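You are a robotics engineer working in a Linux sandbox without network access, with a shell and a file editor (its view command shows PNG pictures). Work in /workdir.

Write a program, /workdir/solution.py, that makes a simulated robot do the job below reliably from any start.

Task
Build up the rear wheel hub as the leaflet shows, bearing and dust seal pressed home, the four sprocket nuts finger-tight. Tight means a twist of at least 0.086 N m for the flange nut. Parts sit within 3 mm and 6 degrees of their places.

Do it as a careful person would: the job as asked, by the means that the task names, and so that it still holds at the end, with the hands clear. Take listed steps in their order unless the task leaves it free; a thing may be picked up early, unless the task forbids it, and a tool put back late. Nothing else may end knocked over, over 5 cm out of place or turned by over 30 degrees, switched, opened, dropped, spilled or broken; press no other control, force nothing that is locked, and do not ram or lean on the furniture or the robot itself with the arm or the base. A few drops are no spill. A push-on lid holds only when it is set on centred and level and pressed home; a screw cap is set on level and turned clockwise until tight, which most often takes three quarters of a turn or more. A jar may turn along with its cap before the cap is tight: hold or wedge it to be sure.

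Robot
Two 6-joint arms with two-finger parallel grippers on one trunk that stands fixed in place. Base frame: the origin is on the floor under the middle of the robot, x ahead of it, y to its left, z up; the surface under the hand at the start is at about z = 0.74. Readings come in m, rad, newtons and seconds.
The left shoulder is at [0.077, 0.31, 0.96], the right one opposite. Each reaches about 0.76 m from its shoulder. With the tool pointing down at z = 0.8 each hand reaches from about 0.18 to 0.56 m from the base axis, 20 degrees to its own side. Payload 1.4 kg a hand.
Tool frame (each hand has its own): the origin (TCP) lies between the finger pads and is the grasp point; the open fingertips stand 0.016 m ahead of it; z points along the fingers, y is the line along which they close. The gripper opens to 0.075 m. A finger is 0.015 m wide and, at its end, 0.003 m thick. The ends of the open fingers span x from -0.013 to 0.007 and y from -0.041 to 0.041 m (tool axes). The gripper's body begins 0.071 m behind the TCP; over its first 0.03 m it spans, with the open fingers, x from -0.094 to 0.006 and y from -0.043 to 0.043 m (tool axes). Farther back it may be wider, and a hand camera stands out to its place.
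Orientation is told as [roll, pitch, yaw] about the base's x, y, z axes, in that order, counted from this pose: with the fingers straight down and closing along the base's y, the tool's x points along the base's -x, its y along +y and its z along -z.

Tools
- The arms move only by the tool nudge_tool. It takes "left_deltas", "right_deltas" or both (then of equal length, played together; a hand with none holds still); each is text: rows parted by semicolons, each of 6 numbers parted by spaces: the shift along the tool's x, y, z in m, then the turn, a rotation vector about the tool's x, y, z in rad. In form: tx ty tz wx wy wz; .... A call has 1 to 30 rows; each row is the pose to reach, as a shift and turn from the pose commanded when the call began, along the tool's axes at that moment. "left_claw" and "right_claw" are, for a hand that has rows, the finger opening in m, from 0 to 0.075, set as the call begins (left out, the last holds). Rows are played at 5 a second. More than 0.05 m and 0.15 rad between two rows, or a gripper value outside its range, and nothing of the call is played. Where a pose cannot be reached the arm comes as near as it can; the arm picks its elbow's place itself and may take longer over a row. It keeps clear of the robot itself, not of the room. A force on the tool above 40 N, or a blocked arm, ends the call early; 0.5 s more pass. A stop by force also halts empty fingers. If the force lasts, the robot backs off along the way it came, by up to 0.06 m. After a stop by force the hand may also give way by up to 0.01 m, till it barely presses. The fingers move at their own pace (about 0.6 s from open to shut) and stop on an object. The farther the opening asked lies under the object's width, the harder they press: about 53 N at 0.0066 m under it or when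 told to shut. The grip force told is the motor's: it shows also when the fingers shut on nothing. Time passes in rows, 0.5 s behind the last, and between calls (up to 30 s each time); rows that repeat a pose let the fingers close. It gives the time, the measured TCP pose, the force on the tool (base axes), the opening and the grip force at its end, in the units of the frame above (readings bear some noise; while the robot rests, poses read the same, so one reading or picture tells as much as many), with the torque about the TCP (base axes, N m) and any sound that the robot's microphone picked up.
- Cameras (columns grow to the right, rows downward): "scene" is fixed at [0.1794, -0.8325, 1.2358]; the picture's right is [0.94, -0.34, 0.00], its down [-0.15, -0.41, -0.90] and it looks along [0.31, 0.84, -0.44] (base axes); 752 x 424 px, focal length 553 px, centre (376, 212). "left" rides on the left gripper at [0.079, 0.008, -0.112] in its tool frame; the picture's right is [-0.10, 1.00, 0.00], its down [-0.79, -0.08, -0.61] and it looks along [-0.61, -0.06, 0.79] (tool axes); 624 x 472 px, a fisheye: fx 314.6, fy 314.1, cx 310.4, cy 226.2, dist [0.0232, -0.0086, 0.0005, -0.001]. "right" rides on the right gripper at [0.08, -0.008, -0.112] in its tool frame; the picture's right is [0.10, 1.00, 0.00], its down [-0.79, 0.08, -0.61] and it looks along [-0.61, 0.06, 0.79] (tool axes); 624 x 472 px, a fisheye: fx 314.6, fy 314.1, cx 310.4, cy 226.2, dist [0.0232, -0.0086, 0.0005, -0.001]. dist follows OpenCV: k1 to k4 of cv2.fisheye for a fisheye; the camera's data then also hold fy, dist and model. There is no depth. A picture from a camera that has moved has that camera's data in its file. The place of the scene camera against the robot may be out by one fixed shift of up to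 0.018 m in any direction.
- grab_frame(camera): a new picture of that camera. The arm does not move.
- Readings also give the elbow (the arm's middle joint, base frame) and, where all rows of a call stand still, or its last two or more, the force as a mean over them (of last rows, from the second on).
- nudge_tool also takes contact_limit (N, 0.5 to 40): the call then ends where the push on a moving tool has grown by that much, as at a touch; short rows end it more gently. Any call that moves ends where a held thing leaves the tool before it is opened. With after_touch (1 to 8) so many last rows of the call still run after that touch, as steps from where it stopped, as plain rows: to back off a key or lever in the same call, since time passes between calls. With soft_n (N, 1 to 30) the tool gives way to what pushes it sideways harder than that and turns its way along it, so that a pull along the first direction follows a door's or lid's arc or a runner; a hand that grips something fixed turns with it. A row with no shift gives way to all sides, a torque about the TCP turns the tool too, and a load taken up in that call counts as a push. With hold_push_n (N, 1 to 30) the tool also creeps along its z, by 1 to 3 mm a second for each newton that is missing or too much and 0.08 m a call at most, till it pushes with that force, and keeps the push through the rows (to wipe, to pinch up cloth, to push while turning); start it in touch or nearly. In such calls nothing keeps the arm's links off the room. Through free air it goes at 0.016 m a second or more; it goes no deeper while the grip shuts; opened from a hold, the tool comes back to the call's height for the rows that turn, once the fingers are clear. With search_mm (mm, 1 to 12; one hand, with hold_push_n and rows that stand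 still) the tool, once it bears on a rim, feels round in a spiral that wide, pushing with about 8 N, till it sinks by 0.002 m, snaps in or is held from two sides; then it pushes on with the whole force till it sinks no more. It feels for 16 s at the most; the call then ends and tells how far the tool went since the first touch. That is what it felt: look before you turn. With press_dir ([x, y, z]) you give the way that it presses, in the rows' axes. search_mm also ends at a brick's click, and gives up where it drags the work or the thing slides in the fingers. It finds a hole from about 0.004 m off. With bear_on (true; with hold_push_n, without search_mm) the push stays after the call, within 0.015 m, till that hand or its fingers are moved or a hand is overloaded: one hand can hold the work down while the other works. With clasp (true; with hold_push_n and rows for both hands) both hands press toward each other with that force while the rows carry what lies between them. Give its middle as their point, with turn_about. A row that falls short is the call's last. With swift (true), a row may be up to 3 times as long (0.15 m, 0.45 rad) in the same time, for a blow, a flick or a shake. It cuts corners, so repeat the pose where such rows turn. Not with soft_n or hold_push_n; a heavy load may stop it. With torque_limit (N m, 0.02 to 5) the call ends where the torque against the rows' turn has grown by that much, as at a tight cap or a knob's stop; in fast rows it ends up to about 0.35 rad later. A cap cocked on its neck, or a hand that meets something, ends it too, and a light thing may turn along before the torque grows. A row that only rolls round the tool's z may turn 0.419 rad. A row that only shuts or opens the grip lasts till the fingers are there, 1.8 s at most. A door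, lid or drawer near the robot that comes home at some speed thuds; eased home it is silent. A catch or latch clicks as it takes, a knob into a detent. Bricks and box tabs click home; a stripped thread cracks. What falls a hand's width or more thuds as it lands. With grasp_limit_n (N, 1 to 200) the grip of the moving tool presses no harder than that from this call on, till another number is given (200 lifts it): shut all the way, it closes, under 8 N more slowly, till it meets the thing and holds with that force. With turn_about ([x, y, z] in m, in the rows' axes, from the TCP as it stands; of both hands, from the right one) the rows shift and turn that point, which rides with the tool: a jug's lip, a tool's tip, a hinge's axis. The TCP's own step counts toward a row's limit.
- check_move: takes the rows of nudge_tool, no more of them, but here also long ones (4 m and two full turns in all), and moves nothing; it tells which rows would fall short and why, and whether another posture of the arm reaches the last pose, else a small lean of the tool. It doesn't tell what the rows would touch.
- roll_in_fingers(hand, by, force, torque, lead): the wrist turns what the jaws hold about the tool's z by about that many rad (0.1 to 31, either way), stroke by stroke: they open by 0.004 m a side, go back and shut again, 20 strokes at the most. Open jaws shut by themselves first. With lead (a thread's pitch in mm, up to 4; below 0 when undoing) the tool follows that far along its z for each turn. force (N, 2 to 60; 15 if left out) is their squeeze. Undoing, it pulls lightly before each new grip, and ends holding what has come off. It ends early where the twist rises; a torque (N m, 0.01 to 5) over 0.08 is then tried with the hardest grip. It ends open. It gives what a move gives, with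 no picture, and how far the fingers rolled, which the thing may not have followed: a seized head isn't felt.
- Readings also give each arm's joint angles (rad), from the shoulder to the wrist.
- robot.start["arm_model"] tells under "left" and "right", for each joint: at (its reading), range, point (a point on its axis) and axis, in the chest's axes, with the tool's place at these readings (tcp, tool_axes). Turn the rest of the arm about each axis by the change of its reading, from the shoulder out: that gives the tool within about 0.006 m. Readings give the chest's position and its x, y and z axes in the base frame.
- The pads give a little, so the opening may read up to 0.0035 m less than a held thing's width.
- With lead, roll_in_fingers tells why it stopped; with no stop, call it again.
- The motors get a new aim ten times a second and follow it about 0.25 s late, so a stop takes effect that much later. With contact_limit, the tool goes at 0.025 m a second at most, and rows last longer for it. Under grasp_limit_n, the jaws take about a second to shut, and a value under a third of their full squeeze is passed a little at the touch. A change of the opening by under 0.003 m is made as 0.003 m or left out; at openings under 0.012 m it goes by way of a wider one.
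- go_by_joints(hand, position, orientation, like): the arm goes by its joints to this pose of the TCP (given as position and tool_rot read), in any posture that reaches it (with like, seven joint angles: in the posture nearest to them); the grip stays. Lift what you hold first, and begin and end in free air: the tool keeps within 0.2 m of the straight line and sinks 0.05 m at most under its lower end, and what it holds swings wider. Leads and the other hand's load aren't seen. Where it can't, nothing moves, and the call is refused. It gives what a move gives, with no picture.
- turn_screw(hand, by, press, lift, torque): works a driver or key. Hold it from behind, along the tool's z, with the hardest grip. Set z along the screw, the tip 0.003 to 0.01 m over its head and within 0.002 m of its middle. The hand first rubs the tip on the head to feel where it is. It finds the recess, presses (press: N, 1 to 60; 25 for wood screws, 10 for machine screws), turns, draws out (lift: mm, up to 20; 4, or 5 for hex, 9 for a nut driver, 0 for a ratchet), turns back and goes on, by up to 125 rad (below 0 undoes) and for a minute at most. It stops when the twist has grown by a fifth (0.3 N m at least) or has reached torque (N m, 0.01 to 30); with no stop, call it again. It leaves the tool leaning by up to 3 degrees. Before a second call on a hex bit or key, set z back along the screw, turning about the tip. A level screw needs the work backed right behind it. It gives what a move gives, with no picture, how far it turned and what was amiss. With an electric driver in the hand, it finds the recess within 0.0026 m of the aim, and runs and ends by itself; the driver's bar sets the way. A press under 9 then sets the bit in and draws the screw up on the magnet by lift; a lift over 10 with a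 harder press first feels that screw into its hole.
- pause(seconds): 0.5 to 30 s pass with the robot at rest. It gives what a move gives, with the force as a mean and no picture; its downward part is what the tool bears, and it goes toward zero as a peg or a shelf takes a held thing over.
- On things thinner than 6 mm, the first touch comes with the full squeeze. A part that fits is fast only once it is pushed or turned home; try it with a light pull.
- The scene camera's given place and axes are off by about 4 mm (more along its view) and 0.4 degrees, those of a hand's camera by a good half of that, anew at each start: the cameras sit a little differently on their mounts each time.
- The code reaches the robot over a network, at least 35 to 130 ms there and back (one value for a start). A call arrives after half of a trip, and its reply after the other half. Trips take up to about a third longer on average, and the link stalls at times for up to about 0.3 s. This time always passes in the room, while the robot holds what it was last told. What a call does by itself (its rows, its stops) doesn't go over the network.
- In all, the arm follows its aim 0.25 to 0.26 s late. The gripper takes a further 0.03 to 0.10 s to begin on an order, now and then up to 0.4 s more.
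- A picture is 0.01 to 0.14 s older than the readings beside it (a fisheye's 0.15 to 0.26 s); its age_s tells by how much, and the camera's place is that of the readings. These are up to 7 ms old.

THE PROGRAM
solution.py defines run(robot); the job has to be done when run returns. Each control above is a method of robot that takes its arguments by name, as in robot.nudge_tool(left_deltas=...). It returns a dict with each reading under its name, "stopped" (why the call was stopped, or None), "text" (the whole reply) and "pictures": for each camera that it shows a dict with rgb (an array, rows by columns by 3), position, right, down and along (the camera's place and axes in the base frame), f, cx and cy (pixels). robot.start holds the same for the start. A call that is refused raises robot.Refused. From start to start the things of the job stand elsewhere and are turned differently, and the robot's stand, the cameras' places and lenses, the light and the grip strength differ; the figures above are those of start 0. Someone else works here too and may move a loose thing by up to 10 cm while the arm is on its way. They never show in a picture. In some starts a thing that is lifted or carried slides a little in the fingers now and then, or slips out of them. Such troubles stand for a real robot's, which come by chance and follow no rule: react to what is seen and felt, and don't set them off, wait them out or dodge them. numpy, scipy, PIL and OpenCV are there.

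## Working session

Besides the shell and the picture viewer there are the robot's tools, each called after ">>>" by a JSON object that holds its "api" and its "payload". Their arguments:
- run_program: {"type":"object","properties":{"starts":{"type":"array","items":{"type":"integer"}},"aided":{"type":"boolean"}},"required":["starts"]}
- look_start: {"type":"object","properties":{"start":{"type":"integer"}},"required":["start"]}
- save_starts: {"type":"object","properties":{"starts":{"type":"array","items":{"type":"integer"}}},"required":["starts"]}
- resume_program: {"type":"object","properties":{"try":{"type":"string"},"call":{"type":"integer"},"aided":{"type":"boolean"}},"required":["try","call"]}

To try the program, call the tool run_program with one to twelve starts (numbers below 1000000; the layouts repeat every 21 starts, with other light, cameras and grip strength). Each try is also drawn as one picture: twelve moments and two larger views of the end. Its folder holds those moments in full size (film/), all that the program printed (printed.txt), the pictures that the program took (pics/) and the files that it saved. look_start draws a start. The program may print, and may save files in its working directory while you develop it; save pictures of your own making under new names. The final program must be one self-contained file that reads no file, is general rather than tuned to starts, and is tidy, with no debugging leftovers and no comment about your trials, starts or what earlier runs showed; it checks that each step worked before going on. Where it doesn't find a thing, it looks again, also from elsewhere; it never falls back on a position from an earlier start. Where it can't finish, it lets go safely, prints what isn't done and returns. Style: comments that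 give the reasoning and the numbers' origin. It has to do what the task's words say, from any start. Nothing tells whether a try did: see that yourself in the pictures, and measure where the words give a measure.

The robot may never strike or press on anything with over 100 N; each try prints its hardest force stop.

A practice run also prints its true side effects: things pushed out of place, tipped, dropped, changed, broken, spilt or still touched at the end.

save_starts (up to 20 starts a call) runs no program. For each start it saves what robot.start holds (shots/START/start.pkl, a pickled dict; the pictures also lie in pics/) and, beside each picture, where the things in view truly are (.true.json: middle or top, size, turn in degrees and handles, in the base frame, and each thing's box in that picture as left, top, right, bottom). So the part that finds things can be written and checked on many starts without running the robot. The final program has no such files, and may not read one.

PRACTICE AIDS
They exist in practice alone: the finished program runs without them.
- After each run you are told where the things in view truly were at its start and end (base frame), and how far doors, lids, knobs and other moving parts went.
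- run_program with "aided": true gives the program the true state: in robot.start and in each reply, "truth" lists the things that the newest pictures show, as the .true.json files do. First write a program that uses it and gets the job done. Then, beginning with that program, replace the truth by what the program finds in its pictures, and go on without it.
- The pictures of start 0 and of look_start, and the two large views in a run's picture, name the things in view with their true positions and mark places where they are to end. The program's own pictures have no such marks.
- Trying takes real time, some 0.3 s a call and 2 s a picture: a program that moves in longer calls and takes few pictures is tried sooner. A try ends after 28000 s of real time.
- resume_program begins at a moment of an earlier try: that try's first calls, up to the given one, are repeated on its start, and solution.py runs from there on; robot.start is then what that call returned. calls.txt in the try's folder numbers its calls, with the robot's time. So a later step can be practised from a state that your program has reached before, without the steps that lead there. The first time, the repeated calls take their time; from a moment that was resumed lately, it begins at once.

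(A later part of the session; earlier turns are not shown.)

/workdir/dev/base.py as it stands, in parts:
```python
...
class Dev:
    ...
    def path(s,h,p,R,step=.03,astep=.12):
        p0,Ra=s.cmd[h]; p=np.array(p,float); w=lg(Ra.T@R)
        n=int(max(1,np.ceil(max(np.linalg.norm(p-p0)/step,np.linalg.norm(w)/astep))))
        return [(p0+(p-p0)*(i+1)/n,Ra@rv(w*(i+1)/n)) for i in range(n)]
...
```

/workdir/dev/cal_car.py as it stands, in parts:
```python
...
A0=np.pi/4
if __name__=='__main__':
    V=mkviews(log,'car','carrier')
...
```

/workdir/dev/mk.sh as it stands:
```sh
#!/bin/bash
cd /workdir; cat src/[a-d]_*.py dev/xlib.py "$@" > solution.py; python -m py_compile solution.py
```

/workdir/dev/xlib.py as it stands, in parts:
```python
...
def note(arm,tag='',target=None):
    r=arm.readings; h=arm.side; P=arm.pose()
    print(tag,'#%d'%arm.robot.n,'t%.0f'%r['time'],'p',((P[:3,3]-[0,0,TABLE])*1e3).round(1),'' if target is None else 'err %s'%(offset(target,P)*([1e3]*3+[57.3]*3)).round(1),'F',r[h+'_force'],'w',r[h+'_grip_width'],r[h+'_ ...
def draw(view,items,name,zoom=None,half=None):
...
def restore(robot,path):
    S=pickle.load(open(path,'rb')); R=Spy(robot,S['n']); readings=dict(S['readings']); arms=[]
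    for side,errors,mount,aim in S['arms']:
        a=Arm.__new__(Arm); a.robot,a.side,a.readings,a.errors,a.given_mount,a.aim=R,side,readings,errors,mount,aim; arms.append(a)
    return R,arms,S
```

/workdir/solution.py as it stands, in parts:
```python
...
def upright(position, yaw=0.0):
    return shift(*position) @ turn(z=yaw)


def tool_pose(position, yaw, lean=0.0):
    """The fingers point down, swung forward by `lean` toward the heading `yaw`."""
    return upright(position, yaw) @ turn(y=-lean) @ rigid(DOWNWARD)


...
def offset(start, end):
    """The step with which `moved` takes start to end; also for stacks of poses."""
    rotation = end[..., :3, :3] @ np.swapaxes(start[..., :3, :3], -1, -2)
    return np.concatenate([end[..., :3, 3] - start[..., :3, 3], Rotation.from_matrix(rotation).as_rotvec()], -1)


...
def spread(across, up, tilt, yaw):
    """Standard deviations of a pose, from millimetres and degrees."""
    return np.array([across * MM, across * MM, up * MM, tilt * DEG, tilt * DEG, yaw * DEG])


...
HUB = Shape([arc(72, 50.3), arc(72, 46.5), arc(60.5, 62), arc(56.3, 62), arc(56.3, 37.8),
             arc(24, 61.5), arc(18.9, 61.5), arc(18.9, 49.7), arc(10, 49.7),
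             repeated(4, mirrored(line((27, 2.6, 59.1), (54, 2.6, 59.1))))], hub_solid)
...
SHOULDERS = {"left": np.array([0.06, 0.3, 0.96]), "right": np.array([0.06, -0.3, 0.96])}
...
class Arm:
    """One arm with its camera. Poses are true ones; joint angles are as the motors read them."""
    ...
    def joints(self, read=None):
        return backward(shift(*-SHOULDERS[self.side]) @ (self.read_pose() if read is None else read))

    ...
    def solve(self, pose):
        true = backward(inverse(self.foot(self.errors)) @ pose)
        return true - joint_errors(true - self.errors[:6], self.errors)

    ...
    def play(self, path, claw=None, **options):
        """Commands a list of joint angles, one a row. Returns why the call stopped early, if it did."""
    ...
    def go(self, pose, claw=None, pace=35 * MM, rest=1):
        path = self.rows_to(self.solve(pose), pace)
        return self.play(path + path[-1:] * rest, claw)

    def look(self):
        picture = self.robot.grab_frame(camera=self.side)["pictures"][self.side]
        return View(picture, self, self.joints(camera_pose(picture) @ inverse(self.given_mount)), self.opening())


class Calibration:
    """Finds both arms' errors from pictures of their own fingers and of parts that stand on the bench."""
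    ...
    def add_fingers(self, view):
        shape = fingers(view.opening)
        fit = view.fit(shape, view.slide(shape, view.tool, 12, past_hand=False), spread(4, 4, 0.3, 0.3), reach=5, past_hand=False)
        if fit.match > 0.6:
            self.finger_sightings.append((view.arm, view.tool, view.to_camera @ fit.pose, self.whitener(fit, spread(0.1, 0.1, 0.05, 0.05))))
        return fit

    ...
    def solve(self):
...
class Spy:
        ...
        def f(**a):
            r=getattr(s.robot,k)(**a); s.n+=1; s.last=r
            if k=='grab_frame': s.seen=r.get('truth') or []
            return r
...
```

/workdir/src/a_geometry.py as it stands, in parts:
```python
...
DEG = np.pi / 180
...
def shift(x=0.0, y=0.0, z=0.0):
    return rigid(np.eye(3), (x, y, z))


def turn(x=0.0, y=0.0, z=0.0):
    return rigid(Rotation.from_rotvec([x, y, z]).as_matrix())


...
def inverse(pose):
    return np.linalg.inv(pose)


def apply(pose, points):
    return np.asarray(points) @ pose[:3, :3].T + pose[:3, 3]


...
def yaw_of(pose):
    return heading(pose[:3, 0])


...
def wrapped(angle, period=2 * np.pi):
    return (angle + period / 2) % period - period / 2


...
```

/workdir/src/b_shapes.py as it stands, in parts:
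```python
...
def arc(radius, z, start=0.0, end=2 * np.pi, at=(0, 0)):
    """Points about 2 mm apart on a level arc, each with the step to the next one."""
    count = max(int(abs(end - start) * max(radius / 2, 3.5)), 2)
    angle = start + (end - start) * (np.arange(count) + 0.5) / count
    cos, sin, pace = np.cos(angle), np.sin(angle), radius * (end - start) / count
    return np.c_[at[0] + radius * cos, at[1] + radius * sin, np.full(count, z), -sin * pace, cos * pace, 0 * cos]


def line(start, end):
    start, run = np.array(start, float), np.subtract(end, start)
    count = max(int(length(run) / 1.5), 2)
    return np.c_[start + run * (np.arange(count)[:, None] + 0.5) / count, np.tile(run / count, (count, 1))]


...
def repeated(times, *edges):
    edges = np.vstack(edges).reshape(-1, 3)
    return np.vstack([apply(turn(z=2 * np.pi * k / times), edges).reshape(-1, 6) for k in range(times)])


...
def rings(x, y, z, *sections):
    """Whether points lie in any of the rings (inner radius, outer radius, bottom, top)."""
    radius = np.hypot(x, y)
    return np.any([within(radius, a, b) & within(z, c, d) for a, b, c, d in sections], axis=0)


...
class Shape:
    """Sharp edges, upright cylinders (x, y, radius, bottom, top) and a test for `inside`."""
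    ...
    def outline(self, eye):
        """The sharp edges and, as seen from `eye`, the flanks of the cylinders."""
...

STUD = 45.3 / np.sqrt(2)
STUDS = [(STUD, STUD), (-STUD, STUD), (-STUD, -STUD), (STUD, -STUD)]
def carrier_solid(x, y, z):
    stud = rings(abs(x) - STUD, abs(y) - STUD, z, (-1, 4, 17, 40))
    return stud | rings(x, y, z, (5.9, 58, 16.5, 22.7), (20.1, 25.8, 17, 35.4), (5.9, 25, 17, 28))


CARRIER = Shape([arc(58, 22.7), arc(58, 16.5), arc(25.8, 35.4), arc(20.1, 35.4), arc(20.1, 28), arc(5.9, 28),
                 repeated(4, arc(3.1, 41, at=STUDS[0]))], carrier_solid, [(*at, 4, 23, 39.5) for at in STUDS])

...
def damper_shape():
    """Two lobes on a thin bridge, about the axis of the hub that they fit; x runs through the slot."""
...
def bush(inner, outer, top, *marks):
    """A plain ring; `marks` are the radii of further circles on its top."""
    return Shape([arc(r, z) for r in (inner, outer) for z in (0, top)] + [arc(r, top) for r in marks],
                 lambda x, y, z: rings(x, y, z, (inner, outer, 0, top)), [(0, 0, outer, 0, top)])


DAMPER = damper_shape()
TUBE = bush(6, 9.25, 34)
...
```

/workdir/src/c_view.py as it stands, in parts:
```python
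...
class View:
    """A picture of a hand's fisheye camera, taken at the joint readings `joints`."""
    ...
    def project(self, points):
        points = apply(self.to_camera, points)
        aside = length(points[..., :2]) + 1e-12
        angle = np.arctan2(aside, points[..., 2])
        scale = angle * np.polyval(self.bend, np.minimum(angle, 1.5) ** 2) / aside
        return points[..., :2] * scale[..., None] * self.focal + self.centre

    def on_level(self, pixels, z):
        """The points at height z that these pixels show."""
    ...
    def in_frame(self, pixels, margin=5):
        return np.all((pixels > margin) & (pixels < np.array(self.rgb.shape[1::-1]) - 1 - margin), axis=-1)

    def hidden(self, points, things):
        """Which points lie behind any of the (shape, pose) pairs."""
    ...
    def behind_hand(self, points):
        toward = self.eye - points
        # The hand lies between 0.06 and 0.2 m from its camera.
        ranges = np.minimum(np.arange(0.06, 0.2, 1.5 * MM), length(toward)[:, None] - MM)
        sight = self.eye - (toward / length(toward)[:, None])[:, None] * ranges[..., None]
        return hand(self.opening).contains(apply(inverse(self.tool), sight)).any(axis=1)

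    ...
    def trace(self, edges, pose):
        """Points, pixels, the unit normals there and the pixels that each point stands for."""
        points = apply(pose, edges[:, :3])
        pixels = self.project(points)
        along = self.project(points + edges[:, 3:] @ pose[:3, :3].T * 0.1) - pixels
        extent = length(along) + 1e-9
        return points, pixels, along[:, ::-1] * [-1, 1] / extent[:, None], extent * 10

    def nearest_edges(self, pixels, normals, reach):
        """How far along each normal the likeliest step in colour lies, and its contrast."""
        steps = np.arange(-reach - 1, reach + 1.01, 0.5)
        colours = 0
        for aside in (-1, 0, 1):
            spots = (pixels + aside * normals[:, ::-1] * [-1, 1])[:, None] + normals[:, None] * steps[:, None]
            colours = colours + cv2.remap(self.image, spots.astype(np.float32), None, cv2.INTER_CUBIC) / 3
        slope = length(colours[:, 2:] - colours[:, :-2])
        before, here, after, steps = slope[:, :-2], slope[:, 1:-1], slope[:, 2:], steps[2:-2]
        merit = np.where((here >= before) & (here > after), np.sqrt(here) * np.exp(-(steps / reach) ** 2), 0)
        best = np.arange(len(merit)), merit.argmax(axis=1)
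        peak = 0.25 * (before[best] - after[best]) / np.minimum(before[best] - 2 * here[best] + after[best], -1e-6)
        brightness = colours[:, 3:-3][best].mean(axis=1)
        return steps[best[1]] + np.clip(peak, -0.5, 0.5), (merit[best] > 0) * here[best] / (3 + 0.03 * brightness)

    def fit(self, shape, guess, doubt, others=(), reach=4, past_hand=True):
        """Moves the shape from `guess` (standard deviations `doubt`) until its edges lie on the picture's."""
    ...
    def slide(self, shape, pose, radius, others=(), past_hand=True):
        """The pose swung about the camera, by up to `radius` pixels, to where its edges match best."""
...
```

```bash
cd /workdir && sed -i 's/colours\[:, 3:-3\]/colours[:, 2:-2]/' src/c_view.py && dev/mk.sh dev/x1.py; wc -l solution.py src/*; python - <<'E'
import sys; sys.path.insert(0,'/workdir')
from solution import *
s=pickle.load(open('/workdir/shots/0/start.pkl','rb'))
class R: start=s
for h in SHOULDERS:
    a=Arm(R,h,s); 
    c=Calibration([a]); v=View(s['pictures'][h],a,a.joints(),.075); t=time.time(); f=c.add_fingers(v); c.solve(); print(f.match,f.extent,a.errors[14:],time.time()-t)
    T=upright((.508,-.075,.74),0); t=time.time(); f=v.fit(HUB,v.slide(HUB,T,50),spread(20,20,4,5),reach=9); print(f.match,f.extent,offset(T,f.pose),time.time()-t)
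E
```

```text
  643 solution.py
   82 src/a_geometry.py
  146 src/b_shapes.py
  142 src/c_view.py
  193 src/d_arm.py
 1206 total
0.815358654748438 383.69592293879015 [ 0.0005  0.0002 -0.0036  0.0037  0.0027  0.0017] 0.043428659439086914
0.6699307379490228 687.2083408426194 [ 0.0284  0.0038  0.0026 -0.0237 -0.0158  0.0372] 0.10926079750061035
0.7692438379620185 390.4495731276851 [-0.0004 -0.0017 -0.002   0.0067 -0.0016 -0.0015] 0.030065298080444336
0.7949185825609626 693.9228647442427 [ 0.0055 -0.009  -0.0042  0.0024  0.0168 -0.0564] 0.07953190803527832
```

>>> {"api": "run_program", "payload": {"starts": [0,14], "aided": true}}

```text
start 0: the program ran to its end; ended at 229 s after 128 calls; force stops 0; side effects: none; picture: runs/010_start0/film.png
truly, at the start (base frame, m): rear wheel hub middle [0.508, -0.075, 0.771], turned -90.0 degrees; black distance tube middle [0.596, 0.179, 0.757], turned 103.0 degrees; rubber damper middle [0.36, -0.022, 0.751], turned 45.0 degrees; rubber damper middle [0.44, 0.303, 0.751], turned -37.0 degrees; rubber damper middle [0.588, 0.266, 0.751], turned -96.0 degrees; rubber damper middle [0.492, 0.192, 0.751], turned 77.0 degrees; sprocket carrier middle [0.383, -0.255, 0.761], turned -160.0 degrees; chain sprocket middle [0.574, -0.279, 0.752], turned -68.0 degrees; silver axle collar middle [0.619, -0.077, 0.751], turned 1.0 degrees; wheel bearing middle [0.407, 0.089, 0.746], turned 108.0 degrees; green dust seal middle [0.534, 0.118, 0.744], turned -27.0 degrees; flange nut middle [0.623, -0.032, 0.746], turned 98.0 degrees; flange nut middle [0.401, -0.134, 0.746], turned 1.0 degrees; flange nut middle [0.663, -0.138, 0.746], turned 136.0 degrees; flange nut middle [0.443, -0.374, 0.746], turned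 -75.0 degrees
truly, at the end (base frame, m): rear wheel hub middle [0.508, -0.075, 0.771], turned -90.0 degrees; black distance tube middle [0.596, 0.179, 0.757], turned 103.0 degrees; rubber damper middle [0.36, -0.022, 0.751], turned 45.0 degrees; rubber damper middle [0.44, 0.303, 0.751], turned -37.0 degrees; rubber damper middle [0.588, 0.266, 0.751], turned -96.0 degrees; rubber damper middle [0.492, 0.192, 0.751], turned 77.0 degrees; sprocket carrier middle [0.383, -0.255, 0.761], turned -160.0 degrees; chain sprocket middle [0.574, -0.279, 0.752], turned -68.0 degrees; silver axle collar middle [0.619, -0.077, 0.751], turned 1.0 degrees; wheel bearing middle [0.407, 0.089, 0.746], turned 108.0 degrees; green dust seal middle [0.534, 0.118, 0.744], turned -27.0 degrees; flange nut middle [0.623, -0.032, 0.746], turned 98.0 degrees; flange nut middle [0.401, -0.134, 0.746], turned 1.0 degrees; flange nut middle [0.663, -0.138, 0.746], turned 136.0 degrees; flange nut middle [0.443, -0.374, 0.746], turned -75.0 degrees
left 0 match 0.77 ext 1892 innov [ 0.2 -6.1 -0.3 -2.5  1.3  2. ] 0.87
left 1 match 0.79 ext 1501 innov [ 1.   1.7 -1.3  0.4 -0.2  0.1] 0.92
left 2 match 0.76 ext 2255 innov [-0.1 -1.9  1.   0.1 -0.3  0. ] 0.85
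left 3 match 0.77 ext 1678 innov [ 1.3  2.  -0.4  0.1 -0.   0.1] None
left 4 match 0.79 ext 1453 innov [-0.8 -1.6 -0.2 -0.4  0.1 -0.2] None
left 5 match 0.80 ext 1862 innov [ 0.3  0.9 -0.4  0.   0.1 -0. ] None
left 6 match 0.77 ext 2287 innov [-0.4 -1.4  0.1  0.1 -0.  -0.1] None
left 7 match 0.78 ext 1961 innov [ 0.5  0.2 -0.4 -0.1  0.   0. ] None
left 8 match 0.77 ext 2240 innov [-0.4 -1.6  0.5  0.2 -0.3 -0.1] None
left 9 match 0.77 ext 2232 innov [-0.2 -0.4  0.2  0.   0.   0.1] None
[-0.  -0.3  0.3  0.3 -1.1  2.2  0.2  0.1  0.6] [ 0.   0.  -4.6] [ 0.9 -0.2 -3.6] chi [3. 1. 2. 2. 1. 4. 9. 1. 3. 2. 2. 8. 1.]
right 0 match 0.77 ext 1910 innov [-1.4 -5.  -0.6  1.3  1.1 -3.3] 0.82
right 1 match 0.80 ext 1896 innov [ 2.2 -4.7 -2.3 -1.1 -0.4 -0.2] 0.83
right 2 match 0.79 ext 1818 innov [-1.1 -1.3 -0.6 -0.4 -0.2  0.2] 0.91
right 3 match 0.78 ext 2355 innov [ 0.   1.2  1.9  0.8  0.  -0. ] None
right 4 match 0.75 ext 2568 innov [ 0.9  0.7  0.5 -0.  -0.3  0.2] None
right 5 match 0.78 ext 1605 innov [-0.  -0.1 -0.2  0.1  0.2 -0.1] None
right 6 match 0.77 ext 2226 innov [-0.3 -1.3 -0.  -0.   0.2 -0.1] None
right 7 match 0.78 ext 2821 innov [ 0.2 -1.  -0.4 -0.2  0.2 -0.1] None
right 8 match 0.79 ext 2673 innov [-0.6  2.8  0.7  0.1 -0.2  0.2] None
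right 9 match 0.76 ext 2305 innov [-0.2  0.9 -0.4 -0.   0.1  0.1] None
[ 0.1 -0.5  0.5 -0.6 -0.  -3.1  0.5  0.1  0.4] [-0.1  2.9 -1.4] [-1.1 -3.3 -1.7] chi [ 3.  1.  2.  2.  1.  4.  9.  1.  3.  2.  2.  8.  1.  9.  1.  1.  0.  1.  4.  8.  3.  1.  3.  4. 13.  1.]
frame shift [0.0002 0.0014 0.    ]
CHECKPOINT cal 45

start 14: the program ran to its end; ended at 208 s after 122 calls; force stops 0; side effects: none; picture: runs/010_start14/film.png
truly, at the start (base frame, m): rear wheel hub middle [0.437, -0.022, 0.771], turned 85.0 degrees; black distance tube middle [0.658, -0.04, 0.757], turned 81.0 degrees; rubber damper middle [0.589, -0.012, 0.751], turned -77.0 degrees; rubber damper middle [0.363, 0.117, 0.751], turned 66.0 degrees; rubber damper middle [0.661, 0.222, 0.751], turned 94.0 degrees; rubber damper middle [0.377, 0.248, 0.751], turned -32.0 degrees; sprocket carrier middle [0.376, -0.305, 0.761], turned -176.0 degrees; chain sprocket middle [0.603, -0.275, 0.752], turned -70.0 degrees; silver axle collar middle [0.541, 0.221, 0.751], turned -49.0 degrees; wheel bearing middle [0.605, 0.095, 0.746], turned 173.0 degrees; green dust seal middle [0.526, 0.1, 0.744], turned -96.0 degrees; flange nut middle [0.41, -0.487, 0.746], turned 126.0 degrees; flange nut middle [0.556, -0.422, 0.746], turned -23.0 degrees; flange nut middle [0.467, -0.313, 0.746], turned 56.0 degrees; flange nut middle [0.457, -0.411, 0.746], turned 3.0 degrees
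truly, at the end (base frame, m): rear wheel hub middle [0.437, -0.022, 0.771], turned 85.0 degrees; black distance tube middle [0.658, -0.04, 0.757], turned 81.0 degrees; rubber damper middle [0.589, -0.012, 0.751], turned -77.0 degrees; rubber damper middle [0.363, 0.117, 0.751], turned 66.0 degrees; rubber damper middle [0.661, 0.222, 0.751], turned 94.0 degrees; rubber damper middle [0.377, 0.248, 0.751], turned -32.0 degrees; sprocket carrier middle [0.376, -0.305, 0.761], turned -176.0 degrees; chain sprocket middle [0.603, -0.275, 0.752], turned -70.0 degrees; silver axle collar middle [0.541, 0.221, 0.751], turned -49.0 degrees; wheel bearing middle [0.605, 0.095, 0.746], turned 173.0 degrees; green dust seal middle [0.552, 0.158, 0.744], turned -97.0 degrees; flange nut middle [0.41, -0.487, 0.746], turned 126.0 degrees; flange nut middle [0.556, -0.422, 0.746], turned -23.0 degrees; flange nut middle [0.467, -0.313, 0.746], turned 56.0 degrees; flange nut middle [0.457, -0.411, 0.746], turned 3.0 degrees
left 0 match 0.87 ext 2182 innov [-3.3 13.2 -2.4  2.   1.1  2.1] 0.93
left 1 match 0.80 ext 2477 innov [ 0.1  1.6 -1.4  0.2  0.4 -0. ] 0.9
left 2 match 0.78 ext 2456 innov [-1.5 -0.8 -0.  -0.   0.2 -0.1] 0.88
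left 3 match 0.81 ext 1375 innov [-0.2 -3.6  1.9 -0.8  0.  -0.2] None
left 4 match 0.80 ext 1695 innov [ 1.1  0.1  0.4 -0.2  0.1  0.1] None
left 5 match 0.79 ext 1834 innov [ 0.3  0.3 -0.  -0.1  0.1  0. ] None
left 6 match 0.78 ext 2023 innov [-0.4  0.2 -0.2 -0.2  0.  -0. ] None
left 7 match 0.77 ext 2592 innov [-0.3 -0.6 -0.1 -0.  -0.1 -0.1] None
left 8 match 0.75 ext 2258 innov [-1.  -0.4  0.3 -0.1  0.2 -0. ] None
left 9 match 0.78 ext 1479 innov [ 0.4 -0.2 -0.1 -0.2  0.1 -0.1] None
[-0.   0.1  0.1 -2.   1.9  2.4  0.   0.   0.1] [-0.  -0.   0.5] [-0.4  0.1 -2.2] chi [3. 2. 1. 3. 1. 3. 2. 2. 1. 1. 1. 2. 1.]
right 0 match 0.80 ext 1584 innov [ 0.3 27.3 12.4  3.4 -2.7 -0.5] 0.9
right 1 match 0.78 ext 2220 innov [-1.1  2.5 -0.3  0.2  0.   0. ] 0.91
right 2 match 0.78 ext 2281 innov [-0.3  2.9  0.   0.4 -0.1  0.2] 0.89
right 3 match 0.78 ext 2000 innov [-2.1 -3.4 -1.2 -0.4  0.7 -0. ] None
right 4 match 0.79 ext 1760 innov [ 1.6 -0.9  0.3 -0.  -0.3 -0.2] None
right 5 match 0.80 ext 2551 innov [ 0.3  0.9 -0.2  0.  -0.3  0.2] None
right 6 match 0.77 ext 2574 innov [ 1.3 -0.9  0.2  0.1 -0.2 -0.2] None
right 7 match 0.78 ext 2316 innov [ 0.6 -0.5 -0.4  0.   0.1 -0.1] None
right 8 match 0.79 ext 2117 innov [ 1.   1.   0.2 -0.  -0.1 -0.1] None
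right 9 match 0.77 ext 2033 innov [ 0.8 -0.5  0.3  0.1 -0.  -0.2] None
[-1.   0.1  0.5  3.7 -0.4 -1.1  0.3  0.2  0.6] [ 8.   0.1 -4.2] [-3.1  2.  -2.8] chi [3. 2. 1. 3. 1. 3. 2. 2. 1. 1. 1. 2. 1. 4. 0. 1. 1. 1. 9. 9. 1. 5. 3. 2. 1. 2.]
frame shift [-0.0054 -0.0064  0.    ]
CHECKPOINT cal 45
```

```bash
cd /workdir && cat > dev/off.py <<'E'
import sys,glob; sys.path.insert(0,'/workdir/dev')
exec(''.join(open(f).read() for f in sorted(glob.glob('/workdir/src/[a-d]_*.py')))+open('/workdir/dev/xlib.py').read())
PIC=pickle.load(open('/workdir/shots/0/start.pkl','rb'))['pictures']['left']
class FakeArm:
    def __init__(s,cam,tool): s.cam,s.tool=cam,tool
    def true_pose(s,q): return s.tool
    def mount(s): return inverse(s.tool)@s.cam
def mkview(rgb,cam,tool,opening): return View({**PIC,'rgb':rgb},FakeArm(cam,tool),None,opening)
def sheet(ims,cols,name='/workdir/v/m.png',size=None):
    if size: ims=[cv2.resize(i,(size,size*i.shape[0]//i.shape[1]),interpolation=cv2.INTER_AREA) for i in ims]
    while len(ims)%cols: ims.append(ims[0]*0)
    cv2.imwrite(name,np.vstack([np.hstack(ims[i:i+cols]) for i in range(0,len(ims),cols)]))
E
cd dev; python - <<'E'
from off import *
ims=[]
for st in (0,14):
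  L=pickle.load(open(f'/workdir/runs/010_start{st}/log.pkl','rb'))
  for name in ('tube','bearing','seal','collar','nut','carrier'):
    for e in [e for e in L['log'] if e[0]==name][:(4 if name in('nut','carrier') else 2 if st==0 else 0)][:4 if st==0 or name=='nut' else 0]:
        v=mkview(*e[3:]); c=v.project(e[2][:3,3]+L['D']+[0,0,.01+.015*(name=='carrier')]); hw=dict(nut=22,carrier=110).get(name,42); sc=200/hw
        ims.append(cv2.warpAffine(v.rgb[...,::-1].copy(),np.array([[sc,0,200-c[0]*sc],[0,sc,200-c[1]*sc]]),(400,400),flags=cv2.INTER_CUBIC))
sheet(ims,5,size=340)
E
```

```text
(no output)
```

View /workdir/v/m.png

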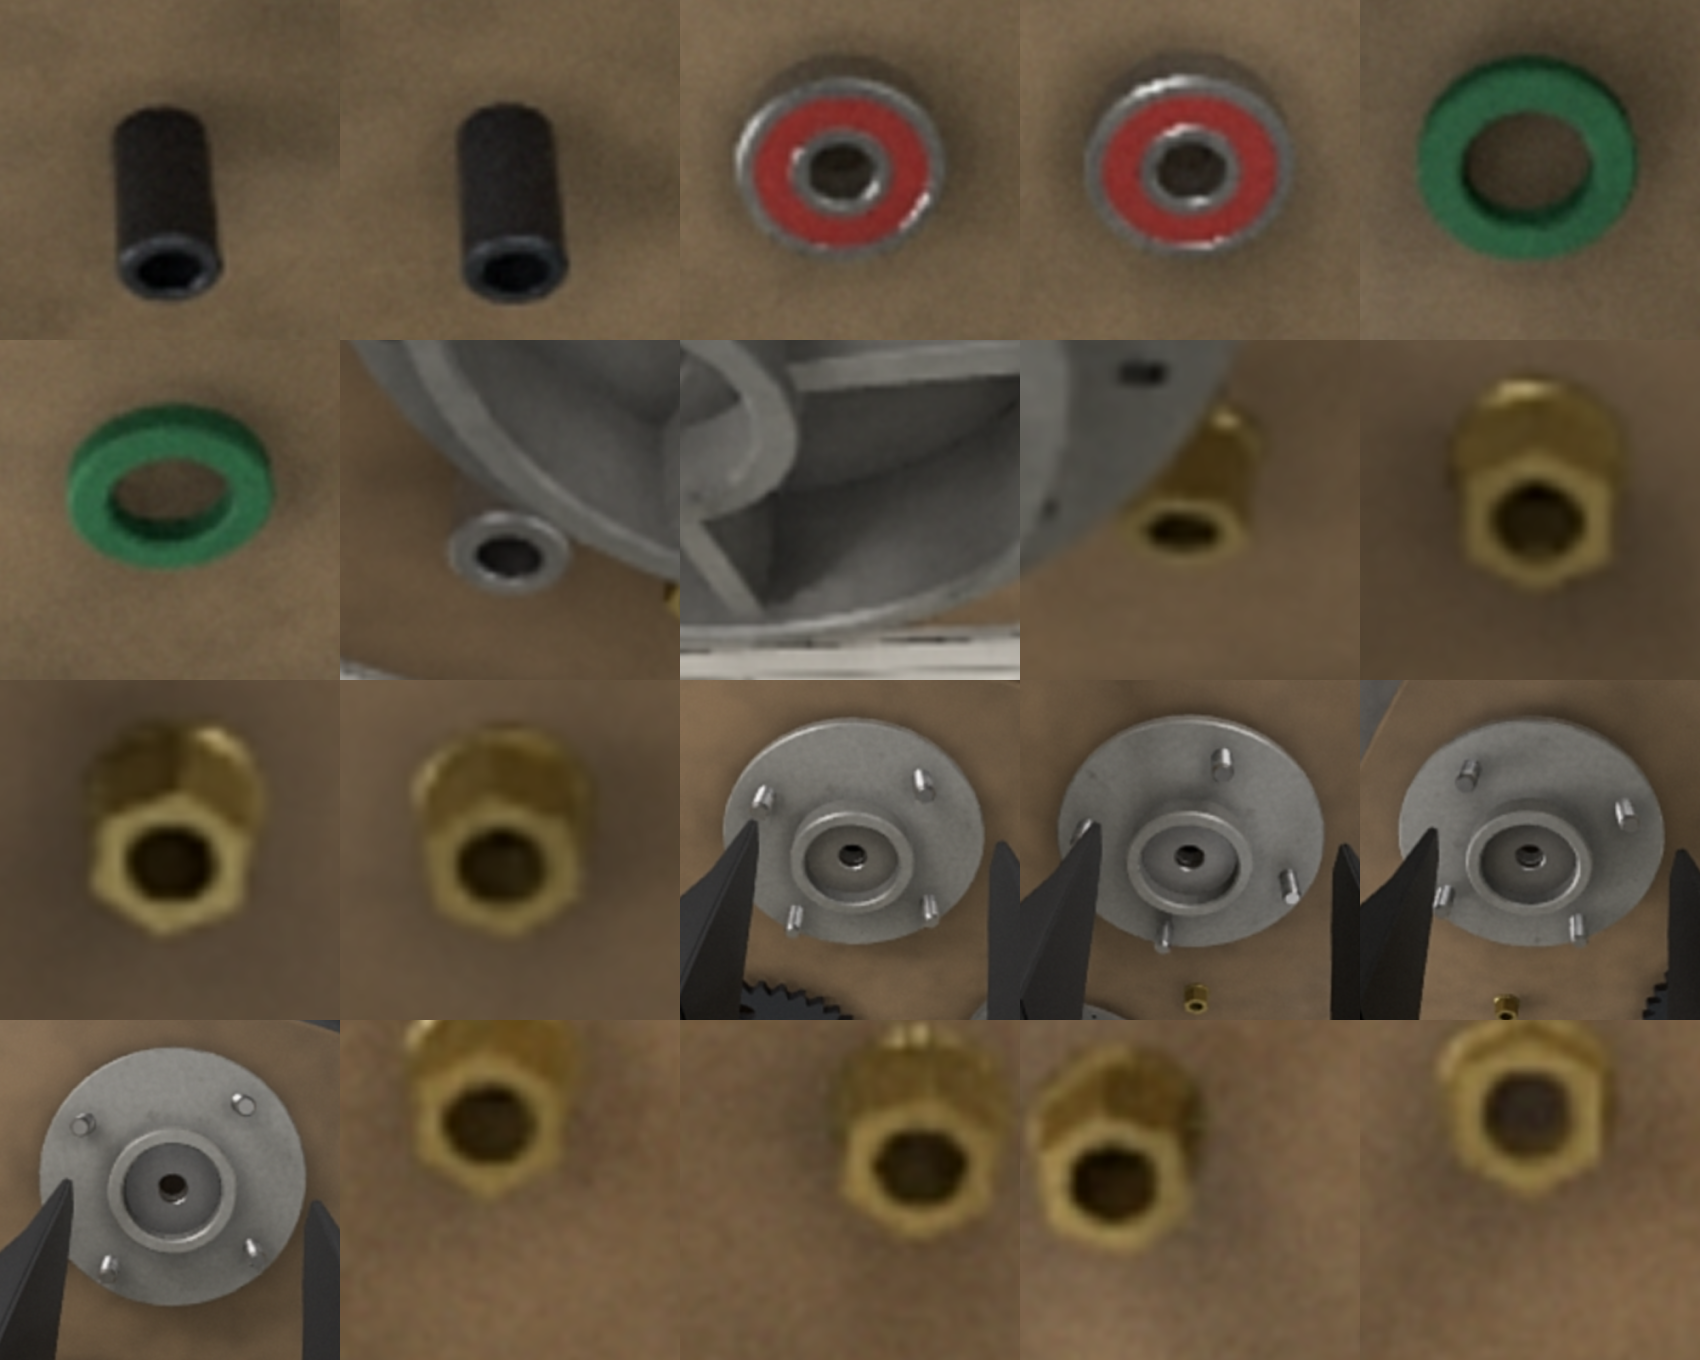

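```bash
cd /workdir/dev && cat > dims.py <<'E'
from off import *
def dims(items,make,par,free,doubt,n=8):
    for it in range(n):
        H=np.diag([1/1.**2]*len(free)); g=np.zeros(len(free)); sh=make(par)
        for I in items:
            v=I['v']; f=v.fit(sh,I['g'],doubt,reach=3); P=f.pose; I['P']=P; I['m']=f.match
            eye=apply(inverse(P),v.eye); E=sh.outline(eye); pts=apply(P,E[:,:3]); k=v.in_frame(v.project(pts))&~v.hidden(pts,[(sh,P)])&~v.behind_hand(pts)
            pts,px,nr,ex=v.trace(E[k],P); m,c=v.nearest_edges(px,nr,2); w=ex*np.minimum(c,1)/(1+(m/.6)**2)
            N=np.stack([((v.project(pts+1e-5*a)-px)*nr).sum(1) for a in np.eye(3)],1)/1e-5; J=np.c_[N,np.cross(pts-P[:3,3],N)]
            D=[]
            for key in free:
                E2=make({**par,key:par[key]+1e-4}).outline(eye); D.append((N*(apply(P,E2[k,:3])-pts)).sum(1)/1e-4 if len(E2)==len(E) else 0*m)
            J=np.c_[J,np.array(D).T]; A=J.T@(J*w[:,None]); b=J.T@(w*m); A[:6,:6]+=np.diag(1/doubt**2); b[:6]-=offset(I['g'],P)/doubt**2
            K=np.linalg.solve(A[:6,:6],A[:6,6:]).T; H+=A[6:,6:]-K@A[:6,6:]; g+=b[6:]-K@b[:6]
            I['g']=I['g'].copy(); I['g'][:2,3]=P[:2,3]
        for key,d in zip(free,np.linalg.solve(H,g)): par[key]+=d
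    print({k:round(float(v),2) for k,v in par.items()},'sd',np.sqrt(np.diag(np.linalg.inv(H))).round(2),'match',np.round([I['m'] for I in items],2),'dz',np.round([(I['P'][2,3]-I['g'][2,3])*1e3 for I in items],1),'dyaw',np.round([wrapped(yaw_of(I['P'])-yaw_of(I['g']))/DEG for I in items],1))
    return [draw(I['v'],[(make(par),I['P'])],None) for I in items[:5]]
def items(name,shape,starts=(0,14)):
    out=[]
    for st in starts:
        L=pickle.load(open(f'/workdir/runs/010_start{st}/log.pkl','rb'))
        for e in L['log']:
            if e[0]!=name: continue
            v=mkview(*e[3:]); G=shift(*L['D'])@e[2]; P=v.slide(shape,G,14); c=v.on_level(v.project(P[:3,3]),G[2,3]); G=shift(*c-G[:3,3])@G
            if v.fit(shape,G,spread(3,1,.3,5)).match>.45: out.append(dict(v=v,g=G))
    return out
if __name__=='__main__':
    d=spread(3,.7,.2,5); ims=[]
    def nut(p):
        a=p['flat']; b=a*np.tan(np.pi/6); R=np.hypot(a,b)
        def solid(x,y,z):
            an=wrapped(np.arctan2(y,x)-p['a'],np.pi/3); r=np.hypot(x,y)
            return ((r*np.cos(an)<a-.25)&rings(x,y,z,(p['ri'],20,0,p['H'])))|rings(x,y,z,(p['ri'],p['rf'],0,p['zf']))
        e=repeated(6,line((a,-b*.8,p['H']),(a,b*.8,p['H'])),line((a,b,3),(a,b,11)))
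        return Shape([apply(turn(z=p['a']),e.reshape(-1,3)).reshape(-1,6),arc(p['ri'],p['H']),arc(p['rf'],p['zf']),arc(p['rf'],0)],solid)
    for a in (0,np.pi/6):
        p=dict(flat=6.6,ri=4.2,H=12,rf=8.5,zf=1.5,a=a); im=dims(items('nut',nut(p)),nut,p,['flat','ri','rf','zf'],d); ims+=im
    for name,p,fr in (('tube',dict(ri=6,ro=9.25,H=34),['ri','ro','H']),('bearing',dict(ri=6,ro=18.5,H=12,m1=9,m2=15.5),['ri','ro','m1','m2']),('seal',dict(ri=12,ro=19.5,H=8),['ri','ro','H']),('collar',dict(ri=6,ro=11.5,H=22),['ri','ro'])):
        mk=lambda p:bush(p['ri'],p['ro'],p['H'],*[p[k] for k in p if k[0]=='m']); im=dims(items(name,mk(p)),mk,p,fr,d); ims+=im[:2]
    def car(p):
        s=p['R']/2**.5; at=[(s,s),(-s,s),(-s,-s),(s,-s)]
        return Shape([arc(p['rp'],p['z1']),arc(p['rp'],p['z0']),arc(p['rb'],p['zb']),arc(p['rs'],p['zb']),arc(p['rs'],p['zs']),arc(p['rh'],p['zs']),repeated(4,arc(p['rt'],p['H'],at=at[0]))],carrier_solid,[(*a,p['r'],23.5,39.5) for a in at])
    p=dict(rp=58,z1=22.7,z0=16.5,rb=25.8,zb=35.4,rs=20.1,zs=28,rh=5.9,rt=3.3,H=41,R=45.2,r=4); ims+=dims(items('carrier',CARRIER),car,p,list(p),d)[:2]
    sheet(ims,5,size=340)
E
python dims.py
```

```text
{'flat': 6.53, 'ri': 4.07, 'H': 12.0, 'rf': 8.59, 'zf': 0.63, 'a': 0.0} sd [0.03 0.04 0.03 0.11] match [0.48 0.77 0.86 0.78 0.72 0.81 0.74 0.85 0.83 0.79 0.76 0.78 0.8  0.75 0.73 0.76] dz [-0.   0.1  0.   0.4  0.1  0.2 -0.3  0.1  0.  -0.2 -0.  -0.  -0.1 -0.1 -0.2 -0.2] dyaw [-2.1  0.9  1.1 -1.4 -0.1  0.1 -0.7  1.  -1.7  1.1 -2.3 -3.2 -0.  -0.8 -0.6  0.5]
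{'flat': 6.62, 'ri': 4.06, 'H': 12.0, 'rf': 8.63, 'zf': 0.7, 'a': 0.52} sd [0.03 0.04 0.03 0.11] match [0.44 0.69 0.69 0.69 0.61 0.7  0.49 0.76 0.71 0.7  0.72 0.53 0.68 0.67 0.68 0.69] dz [-0.   0.   0.   0.3  0.1  0.2 -0.2  0.1  0.1 -0.1 -0.1  0.1 -0.2  0.2 -0.2 -0.3] dyaw [ 0.4  2.5 -0.5  5.   1.9  2.9  4.6  0.7  0.7 -1.1  7.2  2.6  1.3 -1.6 -0.5  1.3]
{'ri': 5.8, 'ro': 9.55, 'H': 33.24} sd [0.09 0.05 0.15] match [0.89 0.88 0.88 0.78] dz [-0.2  0.1 -0.   0.1] dyaw [-0.  0.  0. -0.]
{'ri': 5.81, 'ro': 18.23, 'H': 12.0, 'm1': 8.94, 'm2': 15.26} sd [0.05 0.04 0.05 0.04] match [0.69 0.75 0.84 0.62 0.67 0.66 0.63] dz [-0.4 -0.7 -0.7 -0.3 -0.5  0.8  0.9] dyaw [ 0. -0.  0.  0.  0.  0.  0.]
{'ri': 11.82, 'ro': 19.74, 'H': 6.1} sd [0.05 0.05 0.09] match [0.84 0.85 0.89 0.89 0.79] dz [ 0.5 -0.1 -0.1 -0.4  0.1] dyaw [ 0.  0. -0. -0. -0.]
{'ri': 5.95, 'ro': 11.1, 'H': 22.0} sd [0.06 0.04] match [0.61 0.68 0.68 0.65 0.65 0.64] dz [ 0.1 -0.  -0.5 -0.1 -0.4 -0.4] dyaw [-0. -0. -0. -0. -0. -0.]
{'rp': 57.87, 'z1': 23.71, 'z0': 17.96, 'rb': 25.82, 'zb': 36.55, 'rs': 20.09, 'zs': 29.11, 'rh': 5.86, 'rt': 2.87, 'H': 40.94, 'R': 44.93, 'r': 3.95} sd [0.15 0.43 0.44 0.07 0.4  0.06 0.42 0.04 0.03 0.39 0.12 0.04] match [0.8  0.79 0.76 0.78 0.77 0.75 0.75 0.73 0.72 0.79] dz [ 0.2  0.1  0.3  0.5  1.1 -0.7 -0.4 -0.8 -0.5  0.5] dyaw [-0.3 -0.1 -0.5 -0.5 -0.2 -0.7 -0.9 -1.2 -0.9 -0.4]
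```

View /workdir/v/m.png

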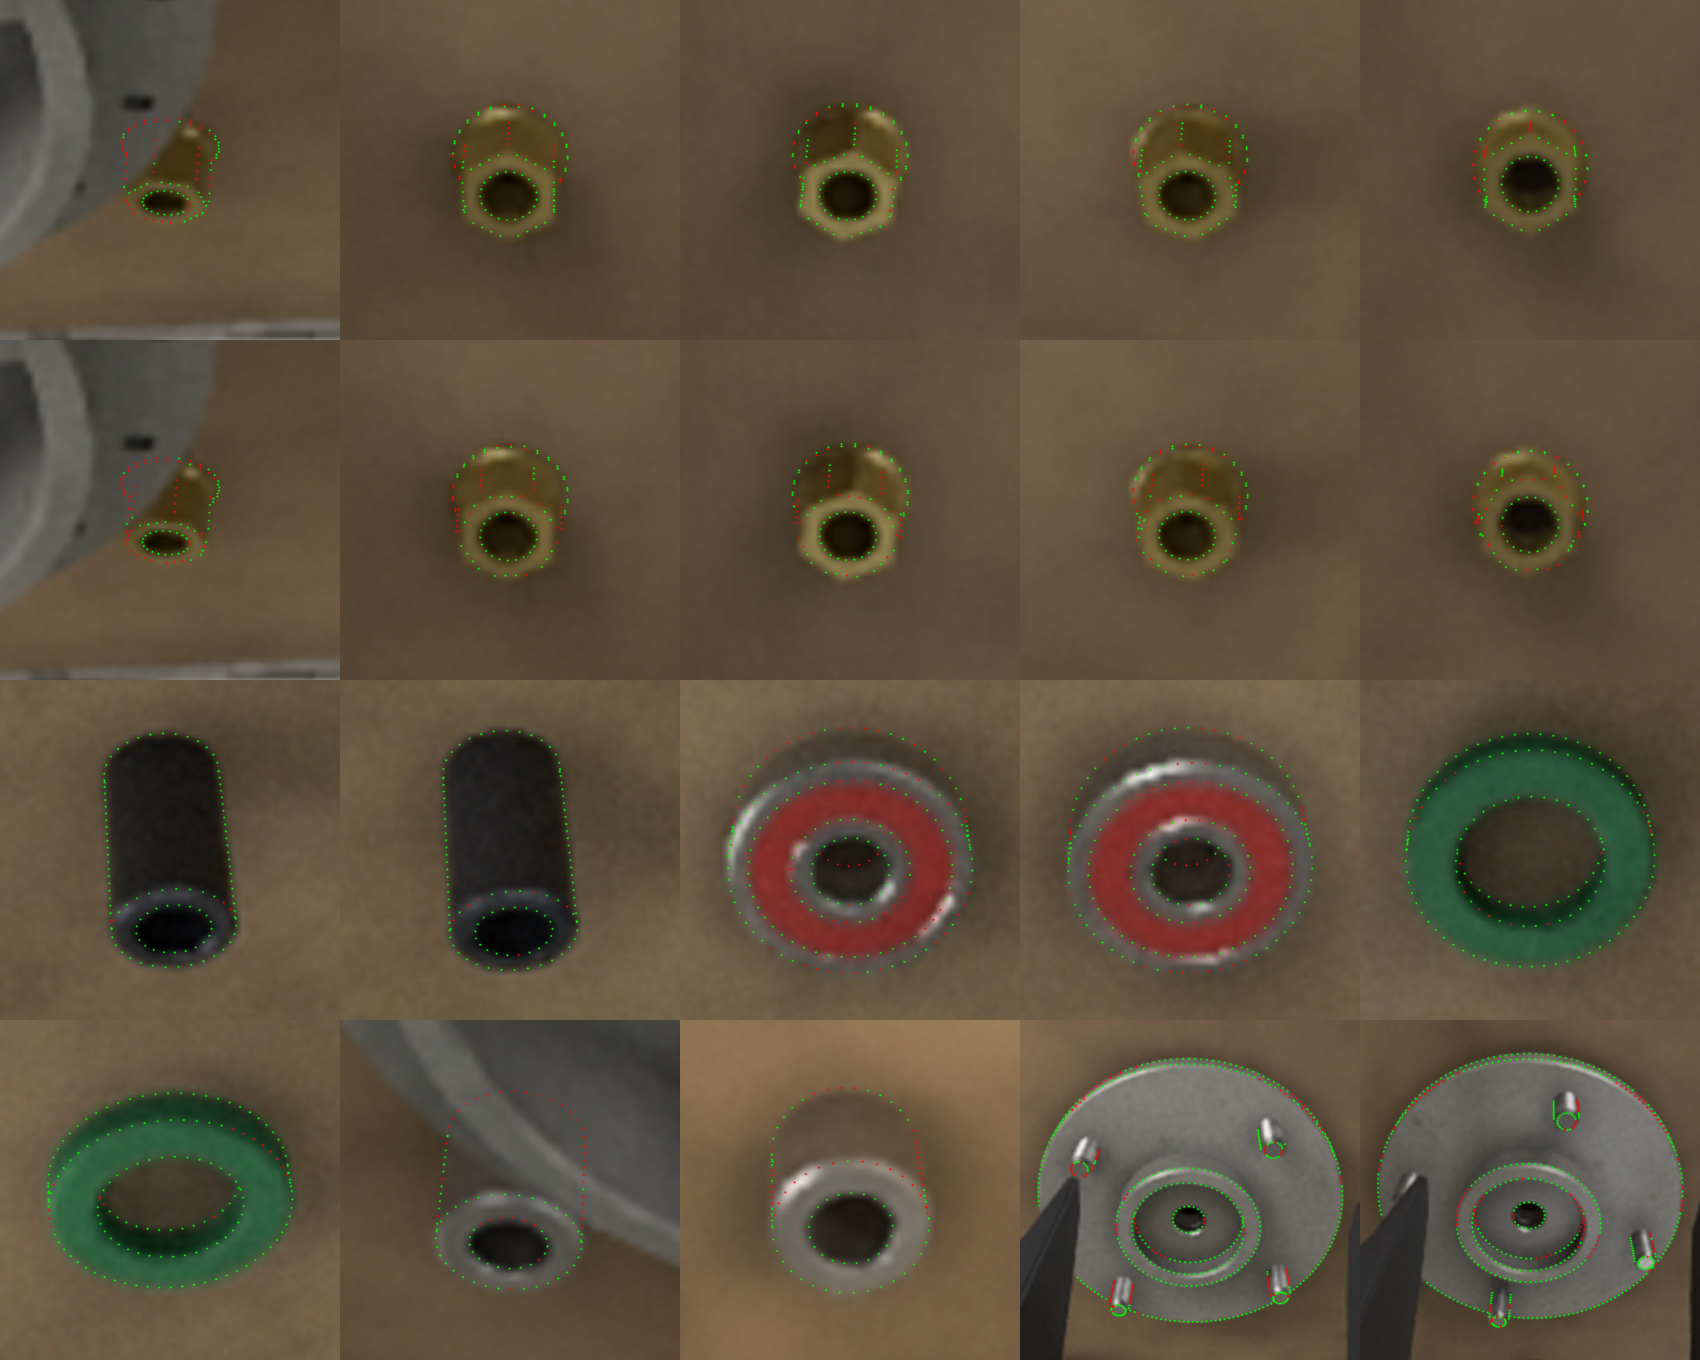

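```bash
cd /workdir && python - <<'E'
import re
s=open('src/b_shapes.py').read()
s=s.replace("STUD = 45.3 /","STUD = 45 /")
s=s.replace("(-1, 4, 17, 40))","(-1, 4, 19, 40))").replace("(5.9, 58, 16.5, 22.7), (20.1, 25.8, 17, 35.4), (5.9, 25, 17, 28))","(5.9, 58, 18, 23.8), (20.1, 25.8, 19, 36.6), (5.9, 25, 19, 29.1))")
s=s.replace("""arc(58, 22.7), arc(58, 16.5), arc(25.8, 35.4), arc(20.1, 35.4), arc(20.1, 28), arc(5.9, 28),
                 repeated(4, arc(3.1, 41, at=STUDS[0]))], carrier_solid, [(*at, 4, 23, 39.5) for at in STUDS])""","""arc(57.9, 23.8), arc(57.9, 18), arc(25.8, 36.6), arc(20.1, 36.6), arc(20.1, 29.1), arc(5.9, 29.1),
                 repeated(4, arc(2.9, 41, at=STUDS[0]))], carrier_solid, [(*at, 3.95, 24.5, 39.5) for at in STUDS])""")
s=s[:s.index("DAMPER = damper_shape()")]+'''def nut_solid(x, y, z):
    flat = np.hypot(x, y) * np.cos(wrapped(np.arctan2(y, x), np.pi / 3))
    return ((flat < 6.25) & rings(x, y, z, (4.1, 9, 0, 12))) | rings(x, y, z, (4.1, 8.6, 0, 1.2))


DAMPER = damper_shape()
TUBE = bush(5.85, 9.45, 33.6)
BEARING = bush(5.85, 18.3, 12, 8.95, 15.25)
SEAL = bush(11.85, 19.7, 6.5)
COLLAR = bush(5.95, 11.2, 22)
NUT = Shape([arc(4.1, 12), arc(8.6, 0.5), repeated(6, line((6.5, -3, 12), (6.5, 3, 12)), line((6.5, 3.75, 3), (6.5, 3.75, 11)))], nut_solid)

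'''
open('src/b_shapes.py','w').write(s)
E
cat > dev/x2.py <<'E'
def run(robot):
    R,arms,S=restore(robot,'/workdir/runs/010_start14/cal.pkl'); arm=arms[1]; log=[]
    hub=S['hub']
    def rec(tag): log.append((tag,arm.aim.copy(),arm.joints(),arm.readings['time'],arm.readings['right_force']))
    def lk():
        v=arm.look(); f=v.fit(HUB,v.slide(HUB,hub,12),spread(5,5,1,3)); log.append(('look',v.joints,offset(hub,f.pose),f.match,None))
    P=tool_pose((.42,-.05,.84),.6,.1); arm.go(P,rest=2); rec('go'); q0=arm.aim.copy()
    for s in list(range(1,9))+list(range(7,-9,-1))+list(range(-7,1)):
        arm.play([q0+s*np.array([.0015,.0015,-.0015,.004,.004,.004])]); rec('ramp')
        if s%2==0: lk()
    for k in range(3): arm.readings.update(R.pause(seconds=2)); rec('pause')
    lk()
    P=tool_pose((.45,-.2,.80),.2,0); arm.go(P,claw=0,rest=4); rec('free')
    for z in (.77,.756,.75,.74,.72,.70,.68,.66,.64,.62):
        arm.go(tool_pose((.45,-.2,z),.2,0),pace=.01); rec('press'); note(arm,'z%.3f'%z)
        if arm.robot.last['stopped']: break
    arm.play([arm.aim]*2); note(arm,'zero'); rec('zero')
    arm.go(P); note(arm,'up',P); rec('up')
    pickle.dump(log,open('log.pkl','wb'))
E
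dev/mk.sh dev/x2.py; sed -n 40,50p runs/010_start14/calls.txt | cut -c1-150
```

```text
40 66.4 s nudge_tool
41 66.5 s grab_frame
42 69.2 s nudge_tool
43 69.2 s grab_frame
44 73.3 s nudge_tool
45 74.4 s pause
46 75.8 s nudge_tool
47 80.3 s nudge_tool
48 80.4 s grab_frame
49 82.6 s nudge_tool
50 82.7 s grab_frame
```

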